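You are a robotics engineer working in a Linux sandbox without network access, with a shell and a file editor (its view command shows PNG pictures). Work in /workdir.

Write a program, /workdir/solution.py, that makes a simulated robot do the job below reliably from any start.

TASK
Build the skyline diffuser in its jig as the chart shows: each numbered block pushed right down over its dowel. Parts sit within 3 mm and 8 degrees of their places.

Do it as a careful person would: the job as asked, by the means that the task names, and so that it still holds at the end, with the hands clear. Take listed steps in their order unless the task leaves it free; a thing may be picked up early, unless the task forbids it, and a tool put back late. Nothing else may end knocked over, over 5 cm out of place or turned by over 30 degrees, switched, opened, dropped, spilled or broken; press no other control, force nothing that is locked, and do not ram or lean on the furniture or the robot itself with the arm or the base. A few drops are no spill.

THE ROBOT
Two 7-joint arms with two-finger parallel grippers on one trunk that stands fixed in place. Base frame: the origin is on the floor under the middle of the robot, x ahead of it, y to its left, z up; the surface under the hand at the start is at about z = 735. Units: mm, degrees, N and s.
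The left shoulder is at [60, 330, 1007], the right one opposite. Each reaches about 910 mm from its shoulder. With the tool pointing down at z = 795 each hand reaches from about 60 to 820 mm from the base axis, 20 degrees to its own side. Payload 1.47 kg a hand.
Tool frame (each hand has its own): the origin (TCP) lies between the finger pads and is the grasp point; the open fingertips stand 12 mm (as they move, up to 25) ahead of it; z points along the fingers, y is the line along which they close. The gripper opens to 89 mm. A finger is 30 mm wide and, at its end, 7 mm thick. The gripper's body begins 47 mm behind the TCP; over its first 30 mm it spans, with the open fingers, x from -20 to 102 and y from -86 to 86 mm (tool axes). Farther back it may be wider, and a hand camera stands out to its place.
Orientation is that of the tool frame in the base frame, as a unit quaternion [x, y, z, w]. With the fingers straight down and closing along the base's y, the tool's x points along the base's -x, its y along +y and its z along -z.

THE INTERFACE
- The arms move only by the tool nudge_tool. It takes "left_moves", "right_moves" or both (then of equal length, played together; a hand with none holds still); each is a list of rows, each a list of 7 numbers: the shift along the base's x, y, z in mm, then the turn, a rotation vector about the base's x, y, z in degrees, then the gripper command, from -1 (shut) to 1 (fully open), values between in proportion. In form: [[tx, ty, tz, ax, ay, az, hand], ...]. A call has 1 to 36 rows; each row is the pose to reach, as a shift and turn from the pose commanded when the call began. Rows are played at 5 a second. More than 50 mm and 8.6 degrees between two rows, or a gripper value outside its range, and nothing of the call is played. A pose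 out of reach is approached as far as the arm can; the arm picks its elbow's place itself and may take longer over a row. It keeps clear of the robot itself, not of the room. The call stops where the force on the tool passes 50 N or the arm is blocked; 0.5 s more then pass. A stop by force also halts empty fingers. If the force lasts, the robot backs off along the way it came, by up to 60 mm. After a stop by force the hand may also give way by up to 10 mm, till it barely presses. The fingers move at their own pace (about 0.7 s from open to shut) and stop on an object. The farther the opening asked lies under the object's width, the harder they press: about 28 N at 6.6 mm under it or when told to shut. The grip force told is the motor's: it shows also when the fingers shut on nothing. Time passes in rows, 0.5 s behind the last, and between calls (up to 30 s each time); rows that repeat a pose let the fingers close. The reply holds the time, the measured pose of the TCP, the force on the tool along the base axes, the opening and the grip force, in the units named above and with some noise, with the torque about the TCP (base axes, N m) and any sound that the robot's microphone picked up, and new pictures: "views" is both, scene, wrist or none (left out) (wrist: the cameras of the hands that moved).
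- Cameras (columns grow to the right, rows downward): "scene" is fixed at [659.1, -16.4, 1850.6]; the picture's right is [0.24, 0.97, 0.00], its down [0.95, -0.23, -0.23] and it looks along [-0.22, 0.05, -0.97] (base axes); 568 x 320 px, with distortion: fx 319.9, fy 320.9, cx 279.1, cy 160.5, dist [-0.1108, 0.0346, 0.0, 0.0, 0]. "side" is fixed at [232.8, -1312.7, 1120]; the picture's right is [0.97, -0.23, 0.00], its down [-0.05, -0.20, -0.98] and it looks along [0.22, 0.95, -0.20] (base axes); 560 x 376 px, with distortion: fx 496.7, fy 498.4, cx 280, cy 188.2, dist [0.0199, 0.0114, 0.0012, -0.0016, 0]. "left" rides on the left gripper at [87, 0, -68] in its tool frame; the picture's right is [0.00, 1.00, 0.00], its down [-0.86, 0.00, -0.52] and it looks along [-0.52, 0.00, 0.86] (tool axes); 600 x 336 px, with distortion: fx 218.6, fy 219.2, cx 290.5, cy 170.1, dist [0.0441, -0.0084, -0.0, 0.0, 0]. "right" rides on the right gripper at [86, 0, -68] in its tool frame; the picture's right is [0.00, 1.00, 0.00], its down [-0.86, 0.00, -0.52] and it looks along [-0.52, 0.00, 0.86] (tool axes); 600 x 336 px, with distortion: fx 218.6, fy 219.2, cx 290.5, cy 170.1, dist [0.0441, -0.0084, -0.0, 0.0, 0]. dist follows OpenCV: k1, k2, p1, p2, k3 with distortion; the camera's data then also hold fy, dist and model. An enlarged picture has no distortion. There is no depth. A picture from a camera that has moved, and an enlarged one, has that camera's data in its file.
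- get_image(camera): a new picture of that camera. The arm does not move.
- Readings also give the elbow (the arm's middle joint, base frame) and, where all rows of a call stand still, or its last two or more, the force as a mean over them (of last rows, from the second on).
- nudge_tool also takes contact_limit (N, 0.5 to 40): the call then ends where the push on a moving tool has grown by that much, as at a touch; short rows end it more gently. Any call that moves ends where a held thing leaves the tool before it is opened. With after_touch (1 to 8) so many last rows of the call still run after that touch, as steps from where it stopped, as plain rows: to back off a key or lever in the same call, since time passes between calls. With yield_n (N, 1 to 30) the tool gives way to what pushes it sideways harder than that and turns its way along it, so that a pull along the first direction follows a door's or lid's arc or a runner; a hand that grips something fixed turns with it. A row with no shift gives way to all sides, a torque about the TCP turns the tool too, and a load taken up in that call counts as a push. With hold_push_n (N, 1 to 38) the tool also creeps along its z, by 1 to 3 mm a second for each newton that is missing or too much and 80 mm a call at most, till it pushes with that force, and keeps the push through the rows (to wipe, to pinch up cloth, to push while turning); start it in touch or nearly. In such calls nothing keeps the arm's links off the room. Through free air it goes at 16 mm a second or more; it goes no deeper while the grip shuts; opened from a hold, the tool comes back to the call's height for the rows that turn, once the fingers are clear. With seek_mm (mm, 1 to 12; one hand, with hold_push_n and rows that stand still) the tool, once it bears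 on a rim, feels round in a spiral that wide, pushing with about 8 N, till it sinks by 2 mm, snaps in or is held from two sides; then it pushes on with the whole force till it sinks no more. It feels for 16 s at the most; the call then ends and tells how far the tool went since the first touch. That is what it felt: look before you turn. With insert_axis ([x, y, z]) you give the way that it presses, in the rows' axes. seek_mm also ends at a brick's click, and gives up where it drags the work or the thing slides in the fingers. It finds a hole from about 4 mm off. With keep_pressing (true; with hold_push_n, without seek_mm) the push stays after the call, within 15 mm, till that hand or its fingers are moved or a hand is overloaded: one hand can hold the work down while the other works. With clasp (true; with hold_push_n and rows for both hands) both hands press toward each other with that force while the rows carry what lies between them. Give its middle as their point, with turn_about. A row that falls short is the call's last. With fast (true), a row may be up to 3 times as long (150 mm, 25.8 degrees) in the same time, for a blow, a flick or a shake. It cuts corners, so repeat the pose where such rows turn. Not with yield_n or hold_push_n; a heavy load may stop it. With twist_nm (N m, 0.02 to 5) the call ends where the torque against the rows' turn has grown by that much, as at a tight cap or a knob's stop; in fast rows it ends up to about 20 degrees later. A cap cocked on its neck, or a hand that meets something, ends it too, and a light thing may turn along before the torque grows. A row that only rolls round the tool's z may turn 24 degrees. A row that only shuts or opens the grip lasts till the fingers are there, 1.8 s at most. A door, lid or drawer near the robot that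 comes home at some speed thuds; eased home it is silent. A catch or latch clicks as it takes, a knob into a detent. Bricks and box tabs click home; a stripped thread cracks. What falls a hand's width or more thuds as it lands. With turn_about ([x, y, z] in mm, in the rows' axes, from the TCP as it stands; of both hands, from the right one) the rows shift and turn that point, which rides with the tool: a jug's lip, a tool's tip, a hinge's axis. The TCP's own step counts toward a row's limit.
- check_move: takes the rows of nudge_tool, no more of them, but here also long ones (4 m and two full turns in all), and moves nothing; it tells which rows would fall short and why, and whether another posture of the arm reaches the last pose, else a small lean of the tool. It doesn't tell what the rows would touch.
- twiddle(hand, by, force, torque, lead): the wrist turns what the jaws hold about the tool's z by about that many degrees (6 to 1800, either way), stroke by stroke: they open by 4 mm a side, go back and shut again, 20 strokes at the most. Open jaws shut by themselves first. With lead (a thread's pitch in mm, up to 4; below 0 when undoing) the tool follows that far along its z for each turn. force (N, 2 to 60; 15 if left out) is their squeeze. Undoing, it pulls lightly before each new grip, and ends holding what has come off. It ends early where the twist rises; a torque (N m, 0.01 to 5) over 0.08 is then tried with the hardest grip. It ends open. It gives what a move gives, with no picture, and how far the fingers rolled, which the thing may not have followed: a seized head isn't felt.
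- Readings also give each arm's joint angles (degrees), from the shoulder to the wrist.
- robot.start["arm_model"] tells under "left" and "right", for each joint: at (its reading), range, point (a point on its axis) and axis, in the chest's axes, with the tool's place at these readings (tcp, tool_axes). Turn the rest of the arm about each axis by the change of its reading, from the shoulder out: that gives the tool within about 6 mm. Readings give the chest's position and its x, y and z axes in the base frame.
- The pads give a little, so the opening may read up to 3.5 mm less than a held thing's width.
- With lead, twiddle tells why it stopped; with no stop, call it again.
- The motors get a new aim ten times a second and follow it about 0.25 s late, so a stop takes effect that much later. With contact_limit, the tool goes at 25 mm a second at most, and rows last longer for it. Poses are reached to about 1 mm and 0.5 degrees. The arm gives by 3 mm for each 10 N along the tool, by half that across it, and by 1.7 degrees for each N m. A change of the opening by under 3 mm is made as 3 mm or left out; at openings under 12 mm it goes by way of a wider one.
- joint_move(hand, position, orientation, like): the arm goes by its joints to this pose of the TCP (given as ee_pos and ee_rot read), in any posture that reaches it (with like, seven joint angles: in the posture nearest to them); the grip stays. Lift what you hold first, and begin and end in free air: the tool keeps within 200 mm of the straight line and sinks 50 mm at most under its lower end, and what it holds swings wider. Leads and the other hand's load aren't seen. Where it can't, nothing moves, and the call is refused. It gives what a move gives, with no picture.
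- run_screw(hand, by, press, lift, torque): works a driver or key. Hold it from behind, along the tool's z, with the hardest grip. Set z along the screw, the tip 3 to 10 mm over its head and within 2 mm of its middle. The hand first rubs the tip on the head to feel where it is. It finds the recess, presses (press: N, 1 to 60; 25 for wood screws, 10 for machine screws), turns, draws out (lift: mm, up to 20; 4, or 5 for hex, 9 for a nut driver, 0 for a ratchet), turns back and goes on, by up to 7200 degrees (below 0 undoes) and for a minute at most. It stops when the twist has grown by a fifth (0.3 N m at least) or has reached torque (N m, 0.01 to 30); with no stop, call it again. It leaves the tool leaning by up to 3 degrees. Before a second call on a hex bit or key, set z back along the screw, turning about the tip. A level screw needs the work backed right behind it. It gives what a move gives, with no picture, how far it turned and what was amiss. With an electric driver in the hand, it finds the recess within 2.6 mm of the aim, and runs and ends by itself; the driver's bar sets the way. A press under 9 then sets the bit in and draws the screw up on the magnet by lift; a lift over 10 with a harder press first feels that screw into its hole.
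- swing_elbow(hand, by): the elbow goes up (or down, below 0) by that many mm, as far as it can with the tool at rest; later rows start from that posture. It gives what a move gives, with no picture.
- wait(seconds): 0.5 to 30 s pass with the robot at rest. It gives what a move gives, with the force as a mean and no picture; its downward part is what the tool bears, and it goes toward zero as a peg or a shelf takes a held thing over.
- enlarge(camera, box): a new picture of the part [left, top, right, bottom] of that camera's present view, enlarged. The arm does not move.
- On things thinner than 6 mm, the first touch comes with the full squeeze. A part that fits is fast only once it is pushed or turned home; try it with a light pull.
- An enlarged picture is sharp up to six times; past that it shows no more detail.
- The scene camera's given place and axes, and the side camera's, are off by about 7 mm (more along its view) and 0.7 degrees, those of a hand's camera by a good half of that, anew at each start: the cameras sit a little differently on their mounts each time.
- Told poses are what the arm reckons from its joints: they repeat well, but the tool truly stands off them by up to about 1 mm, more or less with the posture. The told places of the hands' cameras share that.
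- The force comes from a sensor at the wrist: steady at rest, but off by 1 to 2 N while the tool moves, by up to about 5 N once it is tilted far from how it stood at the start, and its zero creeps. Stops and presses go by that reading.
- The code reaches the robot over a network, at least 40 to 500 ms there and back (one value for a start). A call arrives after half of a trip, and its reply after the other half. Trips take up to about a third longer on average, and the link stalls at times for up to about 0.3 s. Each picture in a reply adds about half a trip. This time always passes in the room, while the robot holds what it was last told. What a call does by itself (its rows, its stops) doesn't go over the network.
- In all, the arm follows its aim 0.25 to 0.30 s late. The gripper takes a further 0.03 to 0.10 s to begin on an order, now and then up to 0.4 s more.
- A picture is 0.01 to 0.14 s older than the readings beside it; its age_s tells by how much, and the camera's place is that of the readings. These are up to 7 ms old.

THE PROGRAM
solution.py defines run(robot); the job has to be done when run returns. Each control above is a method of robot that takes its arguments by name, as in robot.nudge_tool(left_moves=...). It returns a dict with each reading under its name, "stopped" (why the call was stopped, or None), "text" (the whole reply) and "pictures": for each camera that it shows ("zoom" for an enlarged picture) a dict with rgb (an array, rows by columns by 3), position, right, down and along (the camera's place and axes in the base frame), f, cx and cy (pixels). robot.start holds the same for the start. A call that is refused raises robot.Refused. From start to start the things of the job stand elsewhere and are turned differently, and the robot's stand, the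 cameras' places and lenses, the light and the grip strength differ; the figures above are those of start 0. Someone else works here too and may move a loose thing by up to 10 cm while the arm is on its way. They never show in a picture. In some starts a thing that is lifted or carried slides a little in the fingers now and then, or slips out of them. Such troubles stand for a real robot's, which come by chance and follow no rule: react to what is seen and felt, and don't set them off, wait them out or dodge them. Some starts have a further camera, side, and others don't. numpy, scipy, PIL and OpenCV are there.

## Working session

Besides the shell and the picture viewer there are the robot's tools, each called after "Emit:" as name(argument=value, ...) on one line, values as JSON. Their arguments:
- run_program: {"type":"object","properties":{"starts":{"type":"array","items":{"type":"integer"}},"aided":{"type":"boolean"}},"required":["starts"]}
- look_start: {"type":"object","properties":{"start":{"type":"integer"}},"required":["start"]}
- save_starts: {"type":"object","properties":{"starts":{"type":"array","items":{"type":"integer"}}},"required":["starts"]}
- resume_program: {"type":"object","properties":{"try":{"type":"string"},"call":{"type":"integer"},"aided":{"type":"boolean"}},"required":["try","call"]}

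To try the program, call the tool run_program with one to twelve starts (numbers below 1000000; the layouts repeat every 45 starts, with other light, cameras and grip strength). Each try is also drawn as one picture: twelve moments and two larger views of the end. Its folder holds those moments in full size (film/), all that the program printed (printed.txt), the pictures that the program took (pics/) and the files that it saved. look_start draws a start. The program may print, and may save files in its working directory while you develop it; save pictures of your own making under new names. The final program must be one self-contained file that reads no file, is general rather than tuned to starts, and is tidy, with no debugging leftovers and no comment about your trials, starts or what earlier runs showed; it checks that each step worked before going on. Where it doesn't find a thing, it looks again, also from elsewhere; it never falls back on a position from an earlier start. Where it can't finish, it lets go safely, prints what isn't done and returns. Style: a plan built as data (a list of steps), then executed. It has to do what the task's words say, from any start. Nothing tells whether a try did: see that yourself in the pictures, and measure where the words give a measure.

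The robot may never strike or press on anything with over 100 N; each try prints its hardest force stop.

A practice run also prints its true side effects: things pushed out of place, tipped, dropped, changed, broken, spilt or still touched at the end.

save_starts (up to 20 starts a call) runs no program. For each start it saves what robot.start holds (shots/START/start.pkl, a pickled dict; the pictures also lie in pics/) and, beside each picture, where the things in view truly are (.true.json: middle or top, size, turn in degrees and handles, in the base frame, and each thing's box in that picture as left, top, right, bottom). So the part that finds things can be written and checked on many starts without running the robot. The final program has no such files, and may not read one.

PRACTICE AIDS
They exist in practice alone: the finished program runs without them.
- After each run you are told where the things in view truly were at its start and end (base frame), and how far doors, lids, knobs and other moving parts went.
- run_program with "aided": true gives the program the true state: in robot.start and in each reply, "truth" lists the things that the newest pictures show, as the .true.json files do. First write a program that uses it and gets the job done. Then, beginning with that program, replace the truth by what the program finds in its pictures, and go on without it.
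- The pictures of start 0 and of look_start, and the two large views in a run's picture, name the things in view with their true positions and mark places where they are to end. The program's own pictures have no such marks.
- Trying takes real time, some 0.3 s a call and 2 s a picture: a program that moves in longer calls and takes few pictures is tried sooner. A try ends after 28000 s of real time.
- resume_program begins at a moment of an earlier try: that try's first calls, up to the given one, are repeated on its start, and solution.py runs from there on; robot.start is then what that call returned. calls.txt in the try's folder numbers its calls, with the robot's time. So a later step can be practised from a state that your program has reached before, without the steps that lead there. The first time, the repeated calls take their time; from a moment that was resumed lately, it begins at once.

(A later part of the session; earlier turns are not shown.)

```bash
cd /workdir; cat src/60_plan.py; cat dev/logwrap.py
```

```text
# ---------------------------------------------------------------------------- choosing moves

TILTS = (0, 15, -15, 30, -30, 45, -45, 60)
DEPTHS = {34: 0, 24: 7, 15: 25}     # how far the fingers reach under a block's top, and its cost
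HOVER = 80.0
EYE = (87, 0, -68)
MOST_COST, MOST_DRAGS = 190, 5
QUARTERS = [frame(turn=UP * angle) for angle in (0, 90, 180, 270)]
# How a block may be put down on its way to its seat, from the last stage back: upright, lying
# with its number toward the robot, and lying as it comes from standing on its head.
STAGES = [[frame(turn=UP * yaw) @ frame(turn=(0, pitch, 0)) for yaw in yaws] for pitch, yaws in (
    (0, (0, 45)), (90, (180, 135, -135, 90, -90)), (90, (90, -90, 45, -45, 0)))]

# `grip` is the tool's pose in the block's frame, `goal` the block's pose when it is let go.
Take = namedtuple("Take", "cost arm grip")
Move = namedtuple("Move", "cost number arm grip goal dragged", defaults=[False])
# What a block in a tight place may call for: less clearance from the others, dragging it out,
# and taking seated blocks off their dowels again.
Means = namedtuple("Means", "clearance drag unseat", defaults=[False, False])
MEANS = (Means(CLEARANCE), Means(2), Means(0), Means(2, drag=True), Means(0, drag=True),
         Means(2, unseat=True), Means(0, drag=True, unseat=True))


def grips(number, pose):
    """The ways to take a block from above, as it stands or lies: each with its cost."""
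    for rest in AXIS_TURNS:
        if lean_of(pose @ rest) > 55 or abs(rest[2, 1]) > 0.5:
            continue
        half_length, _, half_height = abs(half_size(number) @ rest[:3, :3])
        for tilt, depth in itertools.product(TILTS, DEPTHS):
            ahead, under = abs(frame(turn=(0, tilt, 0))[::2, ::2]) @ (PAD_HALF_WIDTH, FINGERTIP / 2)
            offsets = [0, half_length - 18, 18 - half_length] if half_length > 21 else [0]
            if half_length < 21 and abs(tilt) >= 30:
                offsets.append(np.sign(tilt) * (half_length - ahead - 6.5))
            for offset in offsets:
                grip = (rest @ tool_pose((offset, 0, half_height - depth + under), 0, tilt)
                        @ frame((0, 0, -FINGERTIP / 2)))
                if not overlaps(grip @ BODY, block_box(number, 3)[None]).any():
                    yield DEPTHS[depth] + abs(tilt - 5) / 4 + 20 * (tilt > 45) + abs(offset) / 5, grip


def strain(arm, tool):
    """The cost of a tool pose that is near the limits of the arm, or has failed before."""
    failures = sum(distance < 25 and angle < 10 for distance, angle
                   in (difference(tool, failed) for failed in arm.failures))
    return (max(abs(arm.twist(tool)) - 90, 0) / 6 + max(abs(stretch(arm, [tool]) - 430) - 130, 0) / 5
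            + 100 * failures)


def shows_disc(grip, number):
    """Whether the hand's camera faces the disc of the block that it holds."""
    return unit(apply(grip, EYE) - UP * height_of(number) / 2)[2] > 0.25


def takes(room, arms, number):
    """The ways in which a block can be taken where it is."""
    pose, options = room.blocks[number], []
    if room.under_sign(number):
        return options
    for (cost, grip), arm in itertools.product(grips(number, pose), arms):
        tool = pose @ grip
        if room.admits(arm, tool, number) and stretch(arm, [raised(tool, HOVER)]) < REACH:
            blind = any(room.hides(number, apply(raised(tool, z), EYE)) for z in (0, HOVER))
            options.append(Take(cost + strain(arm, tool) + 40 * blind, arm, grip))
    return options


def best_move(room, number, options, place):
    """The cheapest of the takes that can also put the block in a place, with any side ahead."""
    start = room.blocks[number]
    moves = [Move(cost + strain(arm, goal @ grip) + difference(start, goal)[1] / 40,
                  number, arm, grip, goal)
             for goal in place @ QUARTERS for cost, arm, grip in options
             if reaches(arm, goal @ grip)]
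    for move in sorted(moves, key=lambda move: move.cost):
        if room.admits(move.arm, move.goal @ move.grip, number) and room.way(
                move.arm, start @ move.grip, move.goal @ move.grip, number, inverse(move.grip)):
            return move
    return None


def free_places(room, number, rests):
    """Poses on the free table for a block that is turned as one of `rests`, the best first."""
    others = [pose[:2, 3] for other, pose in room.blocks.items() if other != number]
    obstacles = room.obstacles(number)[1:]
    places = []
    for spot, (rank, rest) in itertools.product(room.spots, enumerate(rests)):
        place = shifted(rest, spot + UP * (abs(rest[2, :3]) @ half_size(number)))
        if not overlaps(place @ block_box(number, 20)[None], obstacles).any():
            elbow_room = min([length(spot[:2] - other) for other in others] + [150])
            way = length(spot[:2] - room.blocks[number][:2, 3])
            places.append((way / 4 + abs(spot[0] - 480) / 3 - elbow_room + 8 * rank, rank, place))
    chosen = []
    for _, rank, place in sorted(places, key=lambda entry: entry[0]):
        if all(rank != other_rank or length((place - other)[:3, 3]) > 60
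               for other_rank, other in chosen):
            chosen.append((rank, place))
    return [place for _, place in chosen]


def aside_move(room, number, options, rests, helps):
    """A move to a free place on the table, such that `helps` holds for the room after it."""
    options = [option for option in options if any(
        lean_of(rest @ quarter @ option.grip @ FINGERS_DOWN) < MOST_LEAN
        for rest in rests for quarter in QUARTERS)]
    places = free_places(room, number, rests) if options else []
    moves = (best_move(room, number, options, place) for place in places)
    return next((move for move in itertools.islice(filter(None, moves), 8)
                 if move.cost < MOST_COST and helps(room.changed({number: move.goal}))), None)


def own_move(room, arms, number, seat, stages=len(STAGES)):
    """The next move of a block toward its seat: straight there, or to where it is taken anew."""
    options, move = takes(room, arms, number), None
    if lean_of(room.blocks[number]) < 4:
        move = best_move(room, number, [option for option in options
                                        if shows_disc(option.grip, number)], seat)
    for stage, rests in enumerate(STAGES[:stages]):
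        if move and move.cost < MOST_COST:
            return move
        move = aside_move(room, number, options, rests,
                          lambda after: own_move(after, arms, number, seat, stage))
    return move if move and move.cost < MOST_COST else None


def presses(room, arms, number):
    """The ways in which shut fingertips can be set on top of a block that lies low."""
    pose, options = room.blocks[number], []
    for rest in AXIS_TURNS:
        half_length, _, half_height = abs(half_size(number) @ rest[:3, :3])
        if lean_of(pose @ rest) > 30 or abs(rest[2, 1]) > 0.5 or half_height > 25:
            continue
        point = apply(pose @ rest, (half_length - 10, 0, half_height))
        for arm, twist, tilt in itertools.product(arms, range(-120, 121, 30), (0, 20, 45, 60)):
            tool = (tool_pose(point, bearing(point - arm.shoulder) + twist, tilt)
                    @ frame((15 * (tilt > 0), 0, -25)))
            if room.admits(arm, tool, number, SHUT_HAND):
                options.append(Take(tilt / 4 + strain(arm, tool), arm, inverse(pose) @ tool))
    return options


def best_drag(room, number, options, ends, place):
    """The cheapest drag of a block to one of some poses, on its way to a place."""
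    start, moves = room.blocks[number], []
    for end, (cost, arm, grip) in itertools.product(ends, options):
        way, rest_of_way = (end - start)[:3, 3], (place - end)[:3, 3]
        pulls = unit(start[:3, :3] @ apply(grip, (0, 0, FINGERTIP))) @ unit(way)
        moves.append(Move(cost + length(way) / 10 + length(rest_of_way) / 6 - 10 * pulls,
                          number, arm, grip, end, True))
    for move in sorted(moves, key=lambda move: move.cost):
        track = np.linspace(start, move.goal, 15) @ move.grip
        if (move.cost < MOST_COST and room.admits(move.arm, track[-1], number, SHUT_HAND)
                and not overlaps(arm_boxes(move.arm, track, SHUT_HAND), room.obstacles(number)).any()):
            return move
    return None


def drag_move(room, arms, number, helps):
    """A drag toward a free place, straight or round a corner, such that `helps` holds there."""
    options = presses(room, arms, number) if room.drags[number] < MOST_DRAGS else []
    if not options:
        return None
    start = room.blocks[number]
    down = at_height(start, TABLE + abs(start[2, :3]) @ half_size(number))
    ring = [shifted(down, distance * frame(turn=UP * angle)[:3, 0])
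            for distance in (60, 120, 180, 240) for angle in range(0, 360, 10)]
    stops = [stop for stop in ring if room.can_slide(number, start, stop)]
    places = free_places(room, number, [shifted(start, -start[:3, 3])])
    for straight, place in itertools.product((True, False), places):
        ends = ([place] * room.can_slide(number, start, place) if straight
                else [stop for stop in stops if room.can_slide(number, stop, place)])
        move = ends and helps(room.changed({number: place})) and best_drag(room, number, options, ends, place)
        if move:
            return move
    return None


def direct_move(room, arms, number, seat, means):
    """The next move of a block toward its seat, if there is room for it and the hand there."""
    def onward(after):
        return own_move(after, arms, number, seat)

    there = room.changed({number: seat})
    seatable = room.has_room(number, seat) and any(
        shows_disc(option.grip, number) for option in takes(there, arms, number))
    return seatable and (onward(room) or means.drag and drag_move(room, arms, number, onward))


def removable(room, arms, numbers):
    """Whether these blocks can be taken away, one after the other."""
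    first = next((number for number in numbers if takes(room, arms, number)), None)
    return not numbers if first is None else removable(room.without([first]), arms, numbers - {first})


def clearing_move(room, arms, number, seat, means):
    """A move of one of the fewest blocks that leave another one no room."""
    def frees(after, others):
        return direct_move(after.without(others), arms, number, seat, means)

    def distance(other):
        return min(length((room.blocks[other] - pose)[:2, 3]) for pose in (room.blocks[number], seat))

    loose = sorted(set(room.blocks) - room.seated - {number}, key=distance)
    seated = sorted(room.seated, key=lambda other: difference(room.blocks[other], room.blocks[number])[0])
    near = loose[:2] + seated[:6] if means.unseat else loose[:5]
    for count in (1, 2, 3, 4) if frees(room, near) else ():
        for others in map(set, itertools.combinations(near, count)):
            if not (removable(room, arms, others) and frees(room, others)):
                continue
            for other, rests in itertools.product(others, STAGES):
                move = aside_move(room, other, takes(room, arms, other), rests,
                                  lambda after: frees(after, others - {other}))
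                if move:
                    return move
    return None


def next_move(room, arms, number, seat):
    """The next move for a block, by the gentlest means that will do, or None."""
    for means in MEANS:
        room.clearance = means.clearance
        move = (direct_move(room, arms, number, seat, means)
                or clearing_move(room, arms, number, seat, means))
        if move:
            if means != MEANS[0]: print("  MEANS", tuple(means))  # DEBUG
            return move
    return None


import pickle as _pickle, time as _time, builtins as _b
_DROPS=(0.0,0,0)
_LATE=99
_N=[0];_dl=Job.deliver
def _deliver(self,load,*a):
    _N[0]=load.number
    try: return _dl(self,load,*a)
    finally: _N[0]=-1
Job.deliver=_deliver
_T={}
class _Log:
    def __init__(s,robot):
        s._r=robot;s.start=robot.start;s.Refused=robot.Refused;s.log=[('start',{},s._slim(robot.start,True))];s.cpu=_time.process_time()
        s.rng=np.random.default_rng(int(robot.start['pictures']['scene']['rgb'].sum())+_DROPS[1]);s.n=0
    def _slim(s,r,keep=False):
        r=dict(r)
        for t in r.get('truth',[]):
            if 'diffuser block' in t['name']: _T[round((t['size'][2]-20)/10)]=t
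        if not keep: r['pictures']={k:dict(p,rgb=None) for k,p in r.get('pictures',{}).items()}
        return r
    def _call(s,name,**kw):
        if len(s.log)>1300: raise SystemExit('call cap')
        try: r=getattr(s._r,name)(**kw)
        except s._r.Refused as e:
            s.log.append((name,kw,('refused',str(e))));print('REFUSED',name,e);raise
        s.log.append((name,kw,s._slim(r)));return r
    def __getattr__(s,name):
        def call(**kw):
            key=[k for k in kw if k.endswith('_moves')]
            if name=='nudge_tool' and _N[0]>=_DROPS[2] and _DROPS[0] and s.n<_DROPS[1] and 'contact_limit' not in kw:
                rows=kw[key[0]]
                if rows[0][6]==-1 and len(rows)>=7 and np.hypot(*rows[-1][:2])>40 and s.rng.random()<_DROPS[0]:
                    k=int(s.rng.integers(max(2,len(rows)-_LATE),len(rows)-1));s.n+=1
                    s._call(name,**{key[0]:rows[:k]+[r[:6]+[0.1] for r in rows[k:k+2]]+[rows[k+1][:6]+[0.1]]},views='none')
                    r=dict(s._call(name,**{key[0]:[[0,0,0,0,0,0,-1]]*2},views='none'));r['stopped']='TEST DROP at %s'%r[key[0][:-6]+'_ee_pos'];return r
            return s._call(name,**kw)
        return call
_out=[];_L=[None]
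def print(*a,**k): _out.append('%3d '%len(_L[0].log)+' '.join(map(str,a)))
def _pack(v):
    v=copy.copy(v);v.rgb=cv2.imencode('.png',v.rgb)[1];return v.__dict__
_ff=Job.find_fallen
def _find_fallen(self,views):
    room=dict(copy.deepcopy(self.room.__dict__));n=len(views);miss=self.room.missing
    print('FALLEN',miss)
    try: _ff(self,views)
    finally:
        for k in miss:
            if k in _T: print('  truth',k,_T[k]['centre'],'yaw',_T[k]['yaw'],'tilt',_T[k].get('tilt',0),'ERR',(self.room.blocks[k][:3,3]-_T[k]['centre']).round(1) if k in self.room.blocks else None,'lean %.0f'%lean_of(self.room.blocks[k]) if k in self.room.blocks else '')
        _pickle.dump(dict(room=room,views=[_pack(v) for v in views],n=n,truth=dict(_T),after=dict(self.room.blocks)),open('fallen%03d.pkl'%len(_L[0].log),'wb'))
Job.find_fallen=_find_fallen
_run=run
def run(robot):
    L=_L[0]=_Log(robot)
    try: _run(L)
    except BaseException:
        import traceback;_out.append(traceback.format_exc())
    finally:
        _pickle.dump(L.log,open('log.pkl','wb'))
        print('cpu %.0f s, calls %d, test drops %d'%(_time.process_time()-L.cpu,len(L.log),L.n))
        open('out.txt','w').write('\n'.join(_out)+'\n');_b.print('\n'.join(l[:120] for l in _out[-2:]))
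```

```bash
cd /workdir; cat src/70_job.py
```

```text
# ---------------------------------------------------------------------------- the job

SAFE_HEIGHT = 1060.0
# Camera places: x and y from the board's middle (y to the arm's own side), z and the tilt.
TABLE_STATIONS = ((-90, 280, 1150, 31), (60, 280, 1150, 31), (-20, 60, 1150, 31),
                  (-20, 440, 1150, 31), (-200, 150, 1120, 31))
CHART_STATIONS = ((40, 190, 1150, 43), (-40, 190, 1150, 55), (-90, 120, 1130, 60),
                  (-40, 330, 1150, 55))


class Load:
    """A block in a hand: its pose in the tool's frame, and that of its disc as last seen."""

    def __init__(self, arm, number, held):
        self.arm, self.number, self.held = arm, number, held
        self.disc = held @ frame(UP * height_of(number) / 2)

    @property
    def pose(self):
        return self.arm.pose @ self.held

    def rise(self, goal):
        return self.pose[2, 3] - goal[2, 3]

    def tool_for(self, pose):
        return pose @ inverse(self.held)

    def sight(self):
        """A close look at the block: the picture, and its disc or None."""
        for margin in (8, 28):
            view = photograph(self.arm, top_corners(self.number, self.pose, margin))
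            disc = held_disc(view, self.number, self.held)
            if disc:
                break
        return view, disc

    def check(self):
        """Makes sure that the block is still held, and follows any slide in the fingers."""
        if not self.arm.holds_block:
            raise Stopped(f"block {self.number} left the fingers")
        if not shows_disc(inverse(self.held), self.number):
            return
        view, disc = self.sight()
        if disc is None:
            print("  disc not seen")  # DEBUG
            return
        now = inverse(view.tool) @ disc.pose
        angle = np.degrees(np.cross(self.disc[:3, 2], now[:3, 2])[1])
        if length((now - self.disc)[:3, 3]) > 0.8 or abs(angle) > 1:
            print(f"  slid {(now - self.disc)[:3, 3].round(1)} {angle:.1f}")  # DEBUG
            self.held = (frame(now[:3, 3] * (1, 0, 1), (0, angle, 0))
                         @ frame(self.disc[:3, 3] * (-1, 0, -1)) @ self.held)
            self.disc = now


class Job:
    def __init__(self, robot):
        self.arms = [Arm(robot, side) for side in HANDS]
        self.board = None
        self.room = None
        self.seats = {}
        self.ranges = {}
        self.misread = Counter()

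    # ---- getting about

    def crossing(self, arm, end):
        """The corners of a way for an empty hand."""
        z = max(arm.aim[2, 3], end[2, 3])
        return ((self.room and self.room.way(arm, arm.aim, end, slack=6))
                or [at_height(arm.aim, z), at_height(end, z), end])

    def park(self, arm):
        """Takes a hand to its resting place, and the arm into a plain posture."""
        rest = tool_pose((330, arm.sign * 430, SAFE_HEIGHT + 20), 0, 15)
        if difference(arm.aim, rest)[0] > 5:
            arm.play(arm.route(self.crossing(arm, rest)))
        if abs(arm.joints - PLAIN_JOINTS).max() > 25 and arm.pose[2, 3] > SAFE_HEIGHT - 50:
            print("unwind", arm.side, arm.joints.round())  # DEBUG
            any(arm.unwind(shifted(rest, (x, 0, x / 4))) for x in (0, 100, 60, 140))
        if difference(arm.pose, rest)[0] > 2:
            arm.aim = arm.pose
            arm.go(*self.crossing(arm, rest))

    def travel(self, arm, end, onward=()):
        """Takes an empty hand to a pose, if the arm can get there and on through `onward`."""
        for other in self.arms:
            if other is not arm:
                self.park(other)
        if arm.wound or not arm.can_follow([*self.crossing(arm, end), *onward]):
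            self.park(arm)
            if not arm.can_follow([*self.crossing(arm, end), *onward]):
                print("cannot follow", arm.side, end[:3, 3].round())  # DEBUG
                return False
        arm.go(*self.crossing(arm, end))
        return True

    def visit(self, stations):
        """Takes the hands' cameras to places over the table, and yields their pictures."""
        for arm, (x, y, z, tilt) in stations:
            eye = at_height(self.board, z)[:3, 3] + (x, arm.sign * y, 0)
            if self.travel(arm, camera_at(arm, eye, 0, tilt)):
                yield photograph(arm)

    def clear_hands(self):
        for arm in self.arms:
            arm.opening = OPENING
            self.park(arm)

    # ---- finding things

    def find_board(self):
        for (x, y), arm in itertools.product(((480, 300), (560, 180), (420, 180), (620, 320)),
                                             self.arms):
            if self.travel(arm, tool_pose((x, arm.sign * y, SAFE_HEIGHT), 0, 31)):
                self.board = find_board(photograph(arm))
                if self.board is not None:
                    return
        raise Trouble("the board was not found")

    def calibrate(self, arm):
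        """Looks at the dowels from two sides, and from nearer as the hand rolls about its axis."""
        for tilt, distance in ((24, 205), (16, 230), (30, 240)):
            aimed = tool_pose(self.board[:3, 3], arm.outward(self.board), tilt)
            for aside, back, roll in ((100, 80, 0), (-100, 80, 0), (0, 0, -100), (0, 0, 0),
                                      (0, 0, 100)):
                if not self.travel(arm, aimed @ frame((0, aside * arm.sign, -distance - back),
                                                      UP * roll * arm.sign)):
                    continue
                view = photograph(arm, apply(self.board, DOWELS * (1.7, 1.4, 0)))
                pixels = dowel_pixels(view, self.board)
                if pixels is not None:
                    arm.sightings.append(Sighting(True, np.eye(4), 0.5 if back else 0.25,
                                                  DOWEL_MIDDLES, [view], [pixels]))
            if len(arm.sightings) >= 5:
                calibrate(arm, self.board)
                self.board = arm.board
                print(arm.side, "board", arm.board[:3, 3].round(1), turn_of(arm.board).round(2), "mount", arm.mount_error[:3, 3].round(1), turn_of(arm.mount_error).round(2))  # DEBUG
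                return
        raise Trouble(f"the {arm.side} hand's camera did not make out the dowels")

    def read_chart(self):
        for view in self.visit((arm, station) for station in CHART_STATIONS
                               for arm in self.arms[::-1]):
            chart = read_chart(view)
            if chart:
                numbers, pose = chart
                self.seats = {number: frame(dowel + UP * height_of(number) / 2)
                              for number, dowel in zip(numbers, DOWELS)}
                self.room = Room(self.board, pose)
                return
        raise Trouble("the chart could not be read")

    def look(self, view):
        """Notes where the upright blocks in a picture are. Returns their discs by number."""
        room, seen = self.room, {}
        for disc in upright_blocks(view, white_outlines(view)):
            number, top = disc.number, disc.pose[:3, 3]
            away = length(top - view.eye)
            known = room.blocks.get(number)
            levels = room.floors(top) + height_of(number)
            if known is not None and lean_of(known) < 4 and abs(known[2, 3] + height_of(number) / 2 - levels).min() > 4:
                levels = np.append(levels, known[2, 3] + height_of(number) / 2)
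            level = levels[abs(levels - top[2]).argmin()]
            if abs(level - top[2]) > 3 + 0.05 * away or (self.misread[number] > 1 and away > 200):
                continue
            pose = frame(view.on_level(view.project(top), level) - UP * height_of(number) / 2,
                         UP * bearing(disc.pose[:3, 0]))
            seen[number] = disc
            moved = np.inf if known is None else difference(known, pose)[0]
            if number in room.seated and moved < 30:
                continue
            if moved > 4 + 0.04 * away or away < 1.2 * self.ranges.get(number, np.inf):
                if known is not None and moved > 15: print("moved", number, known[:3, 3].round(), pose[:3, 3].round(), round(away))  # DEBUG
                room.blocks[number], self.ranges[number] = pose, away
                room.seated.discard(number)
        return seen

    def find_blocks(self):
        """Looks over the table until every block is accounted for."""
        room, views, seen = self.room, [], set()
        if not room.missing:
            return
        for view in self.visit((arm, station) for stations in (TABLE_STATIONS[:2], TABLE_STATIONS[2:])
                               for arm in self.arms[::-1] for station in stations):
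            views.append(view)
            seen |= set(self.look(view))
            if not room.missing:
                break
        if room.missing:
            room.forget(set(NUMBERS) - seen)
        while room.missing:
            self.find_fallen(views)
        if not room.spots:
            room.mark_spots()

    def look_around(self, point):
        """Pictures of a place from above, and from all sides that a camera can get to."""
        views = []
        sides = [frame(turn=UP * angle)[:3, 0] for angle in range(0, 360, 60)] + [0 * UP]
        for arm in sorted(self.arms, key=lambda arm: length(arm.shoulder - point)):
            for index, side in enumerate(sides):
                tool = None if side is None else viewpoint(self.room, arm, point, side)
                if tool is not None and self.travel(arm, tool):
                    views.append(photograph(arm, point + CUBE * (100, 100, 40)))
                    sides[index] = None
        return views

    def find_fallen(self, views):
        """Finds one of the missing blocks by its outline, whichever way it lies."""
        room, count = self.room, len(self.room.missing)
        clues = [clue_from(view, room) for view in views]
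        for near in likely_places(clues, room)[:4]:
            close = self.look_around(near)
            views += close
            for view in close:
                self.look(view)
            if len(room.missing) < count:
                return
            found = close and fallen_block([clue_from(view, room) for view in close], room, near)
            if found:
                room.blocks[found.number] = found.pose
                self.ranges.pop(found.number, None)
                return
        raise Trouble(f"blocks {room.missing} were not found")

    def confirm(self, arm, number):
        """Looks closely at a block, and forgets it if it isn't there. Returns picture and disc."""
        room, pose = self.room, self.room.blocks[number]
        self.ranges.pop(number, None)
        readable = lean_of(pose) < 4 and not room.hides(number, apply(arm.pose, EYE))
        view = photograph(arm, top_corners(number, pose, 12) if readable
                          else apply(pose @ block_box(number, 40), CUBE))
        disc = self.look(view).get(number)
        trusted = self.misread[number] > 2
        if disc is None and not trusted and (readable or not stands_as_known(view, room, number)):
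            print("  not confirmed", number)  # DEBUG
            room.forget([number])
            self.misread[number] += 1
        return view, disc

    # ---- handling blocks

    def take(self, move):
        """Grips a block. Returns the load, or None if things are not as they were planned."""
        number, arm, room = move.number, move.arm, self.room
        planned = room.blocks[number]
        grasp = planned @ move.grip
        way = room.way(arm, grasp, move.goal @ move.grip, number, inverse(move.grip))
        if not self.travel(arm, raised(grasp, HOVER), [grasp, *way]):
            arm.failures += [grasp, move.goal @ move.grip]
            return None
        self.look(photograph(arm))
        if difference(room.blocks[number], planned)[0] > 12:
            return None
        above = self.confirm(arm, number)
        pose = room.blocks.get(number, AWAY)
        grasp = pose @ move.grip
        distance, angle = difference(pose, planned)
        if distance > 12 or angle > 15 or not room.admits(arm, grasp, number):
            return None

        load = Load(arm, number, inverse(move.grip))
        watched = (above[1] is not None and shows_disc(move.grip, number)
                   and not room.hides(number, apply(grasp, EYE)))
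        arm.go(raised(grasp, 55), pace=15)
        free = not arm.play(arm.route([grasp], pace=5), contact_limit=8)
        if free and watched:
            before = load.sight()
            free = before[1] is not None and length((before[1].pose - above[1].pose)[:3, 3]) < 6
        if free:
            arm.set_opening(0)
            if arm.holds_block:
                self.misread[number] = 0
                if watched:
                    self.measure_grip(load, pose, above, before)
                return load
            arm.set_opening(OPENING)
        print("  not taken", number, free, arm.width)  # DEBUG
        arm.failures.append(grasp)
        arm.go(raised(arm.aim, HOVER), pace=20)
        self.confirm(arm, number)
        return None

    def measure_grip(self, load, pose, above, before):
        """Refines the camera's seat and the load's pose from looks at a block as it was taken."""
        arm, top = load.arm, UP * height_of(load.number) / 2
        after, disc = load.sight()
        if disc is None:
            return
        tool, in_camera = after.tool, inverse(after.pose) @ disc.pose
        rims = [view.project(seen.pose[:3, 3] + RIM) for view, seen in (above, before, (after, disc))]
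        centred = tool @ frame(apply(inverse(tool), disc.pose[:3, 3]) * (1, 0, 1))
        leans = lean_of(disc.pose) > 3
        on_table = abs(apply(pose, -top)[2] - TABLE) < 0.5 and not leans
        arm.sightings += [
            Sighting(False, frame(apply(pose, top)), (5, 5, 0.5 if on_table else 5), RIM,
                     [above[0], before[0]], rims[:2]),
            Sighting(False, centred, (5, 0.25, 5), RIM @ tool[:3, :3], [after], rims[2:])]
        calibrate(arm, arm.board)
        load.disc = arm.mount @ arm.mount_error @ in_camera
        pitch = np.degrees(np.cross(load.held[:3, 2], (disc.pose if leans else pose)[:3, 2] @ tool[:3, :3])[1])
        held = frame(turn=(0, pitch, 0)) @ load.held
        rise = on_table * (apply(pose, top)[2] - apply(tool, load.disc[:3, 3])[2])
        load.held = shifted(held, (load.disc[:3, 3] + rise * tool[2, :3] - apply(held, top)) * (1, 0, 1))

    def insert(self, load, goal):
        """Lowers a held block over its dowel and pushes it right down."""
        arm, tops, aways = load.arm, [], []
        for other in self.room.seated:
            apart = (self.seats[load.number] - self.seats[other])[:3, 3] * (1, 1, 0)
            if length(apart) < 1.5 * DOWEL_PITCH:
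                tops.append(height_of(other))
                aways.append(self.board[:3, :3] @ apart / DOWEL_PITCH / (1 if length(apart) < 50 else 3))
        tops, aways = np.array(tops), np.reshape(aways, (-1, 3))
        bias = 1.5 * np.clip(aways.sum(0), -1, 1)
        arm.go(shifted(load.tool_for(goal), bias + UP * min(load.rise(goal), max([*tops, 14]) + 30)), pace=20)
        for _ in range(6):
            load.check()
            seat = load.tool_for(goal)
            corners = [shifted(seat, UP * z + (bias if z > 20 else 0))
                       for z in (load.rise(goal), 22, 16, -8) if z <= load.rise(goal)]
            arm.play(arm.route(corners, pace=5), contact_limit=12)
            if 1.5 < load.rise(goal) < DOWEL_HEIGHT + 4:
                print(f"  again from {load.rise(goal):.1f}")  # DEBUG
                arm.play(arm.route([shifted(seat, -UP * 8)], pace=3), contact_limit=15)
            if load.rise(goal) > 1.5:
                load.check()
            if 2.5 < load.rise(goal) < DOWEL_HEIGHT + 4:
                print(f"  seek from {load.rise(goal):.1f}")  # DEBUG
                arm.play([arm.aim] * 3, hold_push_n=15, seek_mm=5, insert_axis=[0, 0, -1])
                arm.aim = arm.pose
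                load.check()
            if load.rise(goal) < 2.5:
                return
            print(f"  stuck at {load.rise(goal):.1f}")  # DEBUG
            bias = bias + 1.2 * aways[abs(tops - load.rise(goal)) < 4].sum(0)
            arm.go(shifted(arm.aim, UP * 12))
        raise Stopped(f"block {load.number} did not go down over its dowel")

    def put_down(self, load, goal):
        """Lowers a held block until it touches what it is to stand on."""
        load.check()
        corners = [shifted(load.tool_for(goal), UP * z) for z in (load.rise(goal), -14)]
        load.arm.play(load.arm.route(corners, pace=4), contact_limit=5)

    def deliver(self, load, goal, lower):
        """Carries a block to a pose and lowers it. Returns whether that went as it should."""
        arm = load.arm
        way = self.room.way(arm, arm.aim, load.tool_for(goal), load.number, load.held, slack=6)
        try:
            if way:
                arm.go(*way[:2], pace=30)
                lower(load, goal)
                return True
        except Stopped as stop:
            print(f"Block {load.number}: {stop}")
        if arm.holds_block:
            arm.failures.append(load.tool_for(goal))
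        return False

    def make(self, move):
        """Carries a move out. Returns whether the block got to its goal; else it goes back."""
        number, arm, room = move.number, move.arm, self.room
        load = self.take(move)
        if load is None:
            return False
        room.seated.discard(number)
        seating = difference(move.goal, self.board @ self.seats[number])[0] < 1
        goal = arm.board @ inverse(self.board) @ move.goal if seating else move.goal
        delivered = self.deliver(load, goal, self.insert if seating else self.put_down)
        if not delivered:
            goal = room.blocks[number]
            if not (arm.holds_block and self.deliver(load, goal, self.put_down)):
                self.let_go()
                return False
        arm.set_opening(OPENING)
        room.blocks[number] = goal
        arm.go(raised(arm.aim, HOVER), pace=20)
        view, disc = self.confirm(arm, number)
        if seating and not delivered:
            self.inspect()
        elif seating and disc is not None:
            own = inverse(goal) @ room.blocks[number]
            print(f"  {number} is off by {own[:3, 3].round(1)} {bearing(own[:3, 0]):.1f}")  # DEBUG
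            if length(own[:3, 3]) < 4 and abs(bearing(own[:3, 0])) < 5:
                room.seated.add(number)
                top = self.seats[number] @ frame(UP * height_of(number) / 2)
                arm.sightings.append(Sighting(True, top, 0.6, RIM, [view],
                                              [view.project(disc.pose[:3, 3] + RIM)]))
        return delivered

    def drag(self, move):
        """Draws a block out of a tight place under shut fingertips. It is then sought anew."""
        arm = move.arm
        start, end = self.room.blocks[move.number] @ move.grip, move.goal @ move.grip
        arm.failures.append(start)
        arm.opening = 0
        if self.travel(arm, raised(start, HOVER), [start, end]):
            arm.play(arm.route([start, shifted(start, -UP * 10)], pace=4), contact_limit=4)
            count = int(difference(start, end)[0] / 25) + 1
            on_top = abs(arm.pose[2, 3] - start[2, 3]) < 8
            print("  touch", (arm.pose - start)[:3, 3].round(1))  # DEBUG
            for pose in np.linspace(start, end, count + 1)[1:] if on_top else ():
                stopped = arm.play(arm.line(arm.aim, at_height(pose, arm.aim[2, 3]), 5),
                                   hold_push_n=5, insert_axis=[0, 0, -1])
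                arm.aim = arm.pose
                if stopped or arm.pose[2, 3] < end[2, 3] - 12:
                    break
            print("  dragged to", (arm.pose - end)[:3, 3].round(1))  # DEBUG
            arm.go(raised(arm.aim, 150), pace=20)
            self.room.forget([move.number])
            self.room.drags[move.number] += 1
        arm.opening = OPENING

    def let_go(self):
        """Sets down what a hand still holds and lifts the hands; loose blocks are sought anew."""
        for arm in self.arms:
            if arm.holds_block:
                arm.play(arm.route([at_height(arm.aim, TABLE)], pace=5), contact_limit=5)
                arm.set_opening(OPENING)
            if arm.aim[2, 3] < TABLE + 230:
                arm.play(arm.route([at_height(arm.aim, TABLE + 230)], pace=30))
            arm.opening = OPENING
        if self.room:
            self.room.forget(NUMBERS)

    def seat(self, last):
        """Moves blocks until this one and all shorter ones are seen to sit right down."""
        room, number = self.room, None
        for _ in range(25):
            waiting = set(range(1, last + 1)) - room.seated
            if not waiting:
                return
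            self.find_blocks()
            number = number or min(waiting)
            move = next_move(room, self.arms, number, self.board @ self.seats[number])
            if move is None:
                raise Trouble(f"no way was found to bring block {number} to its dowel")
            print(f"{'DRAG' if move.dragged else 'move'} {move.number} {move.arm.side} cost {move.cost:.0f} lean {lean_of(self.room.blocks[move.number] @ move.grip @ FINGERS_DOWN):.0f}>{lean_of(move.goal @ move.grip @ FINGERS_DOWN):.0f} from {self.room.blocks[move.number][:3, 3].round()} {self.room.blocks[move.number][:3, 2].round(1)} to {move.goal[:3, 3].round()} {move.goal[:3, 2].round(1)}")  # DEBUG
            if move.dragged:
                self.drag(move)
            elif self.make(move) and move.number == number:
                number = None
        raise Trouble(f"block {last} did not get down over its dowel")

    def inspect(self):
        """Looks down at each seated block. One that is no longer in its place counts as loose."""
        room, seen = self.room, {}
        for number in sorted(room.seated):
            top = apply(room.blocks[number], UP * height_of(number) / 2)
            for arm in sorted(self.arms, key=lambda arm: length(arm.shoulder - top)):
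                tool = None if number in seen else viewpoint(room, arm, top, 0 * UP)
                if tool is not None and self.travel(arm, tool):
                    seen.update(self.look(photograph(arm, top + CUBE * (70, 70, 20))))
            if number in seen: own = inverse(self.board @ self.seats[number]) @ seen[number].pose; print(f"  inspect {number} {(own[:3, 3] - UP * height_of(number) / 2).round(1)} {wrap(bearing(own[:3, 0]), 90):.1f}")  # DEBUG
            if number not in seen or not self.sits(number, seen[number], 3):
                print("  UNSEATED", number)  # DEBUG
                room.seated.discard(number)

    def sits(self, number, disc, leeway=0):
        """Whether a disc is where that of a seated block has to be."""
        own = inverse(self.board @ self.seats[number] @ frame(UP * height_of(number) / 2)) @ disc.pose
        return length(own[:3, 3]) < 5 + leeway and abs(wrap(bearing(own[:3, 0]), 90)) < 6.5

    def check_all(self):
        """Checks the finished diffuser, and seats anew what has been knocked loose."""
        self.inspect()
        self.seat(max(NUMBERS))


def run(robot):
    job = Job(robot)
    plan = [("get the hands ready", job.clear_hands, ()), ("find the board", job.find_board, ())]
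    plan += [(f"set up the {arm.side} camera", job.calibrate, (arm,)) for arm in job.arms]
    plan += [("read the chart", job.read_chart, ()), ("find the blocks", job.find_blocks, ())]
    plan += [(f"seat block {number}", job.seat, (number,)) for number in NUMBERS]
    plan += [("check all blocks", job.check_all, ()), ("take the hands away", job.clear_hands, ())]

    failures = 0
    while plan and failures < 3:
        name, step, arguments = plan[0]
        try:
            step(*arguments)
            plan, failures = plan[1:], 0
        except (Trouble, robot.Refused) as trouble:
            print(f"Could not {name}: {trouble}")
            failures += 1
            job.let_go()
    if plan:
        with contextlib.suppress(Trouble, robot.Refused):
            job.clear_hands()
        print("Not done:", ", ".join(name for name, _, _ in plan))
```

```bash
cd /workdir; cat > dev/clean.sh <<'EOF'
#!/bin/bash
cd /workdir; cat src/*.py | grep -v "# DEBUG" > solution.py; python3 -m py_compile solution.py && echo built; python3 -m pyflakes solution.py 2>/dev/null; awk 'length>100' solution.py | wc -l
EOF
chmod +x dev/clean.sh; dev/clean.sh; cat dev/judge.py; ls runs | tail -5; ls runs/023_start120
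```

```text
built
25
import sys,pickle,glob,numpy as np
ORDER=[9,6,4,7,3,2,10,11,1,5,12,8]
for r in sys.argv[1:]:
    try: o=open(r+'/out.txt').read().strip().split('\n')
    except Exception: print(r,'no out');continue
    c=lambda w:sum(w in l for l in o)
    print(r[5:],'slips',c('left the'),'slid',c('slid'),'fallen',c('FALLEN'),'notaken',c('not taken'),'notconf',c('not confirmed'),'cannot',c('cannot follow'),'seek',c('seek'),'stuck',c('stuck'),'|',o[-1][4:60],'|',[l[:120] for l in o if 'Could not' in l or 'Error' in l or 'UNSEATED' in l])
023_start119
023_start120
023_start121
023_start122
023_start123
calls.txt
fallen331.pkl
fallen462.pkl
fallen547.pkl
fallen590.pkl
fallen633.pkl
film
film.png
log.pkl
out.txt
pics
printed.txt
solution.py
```

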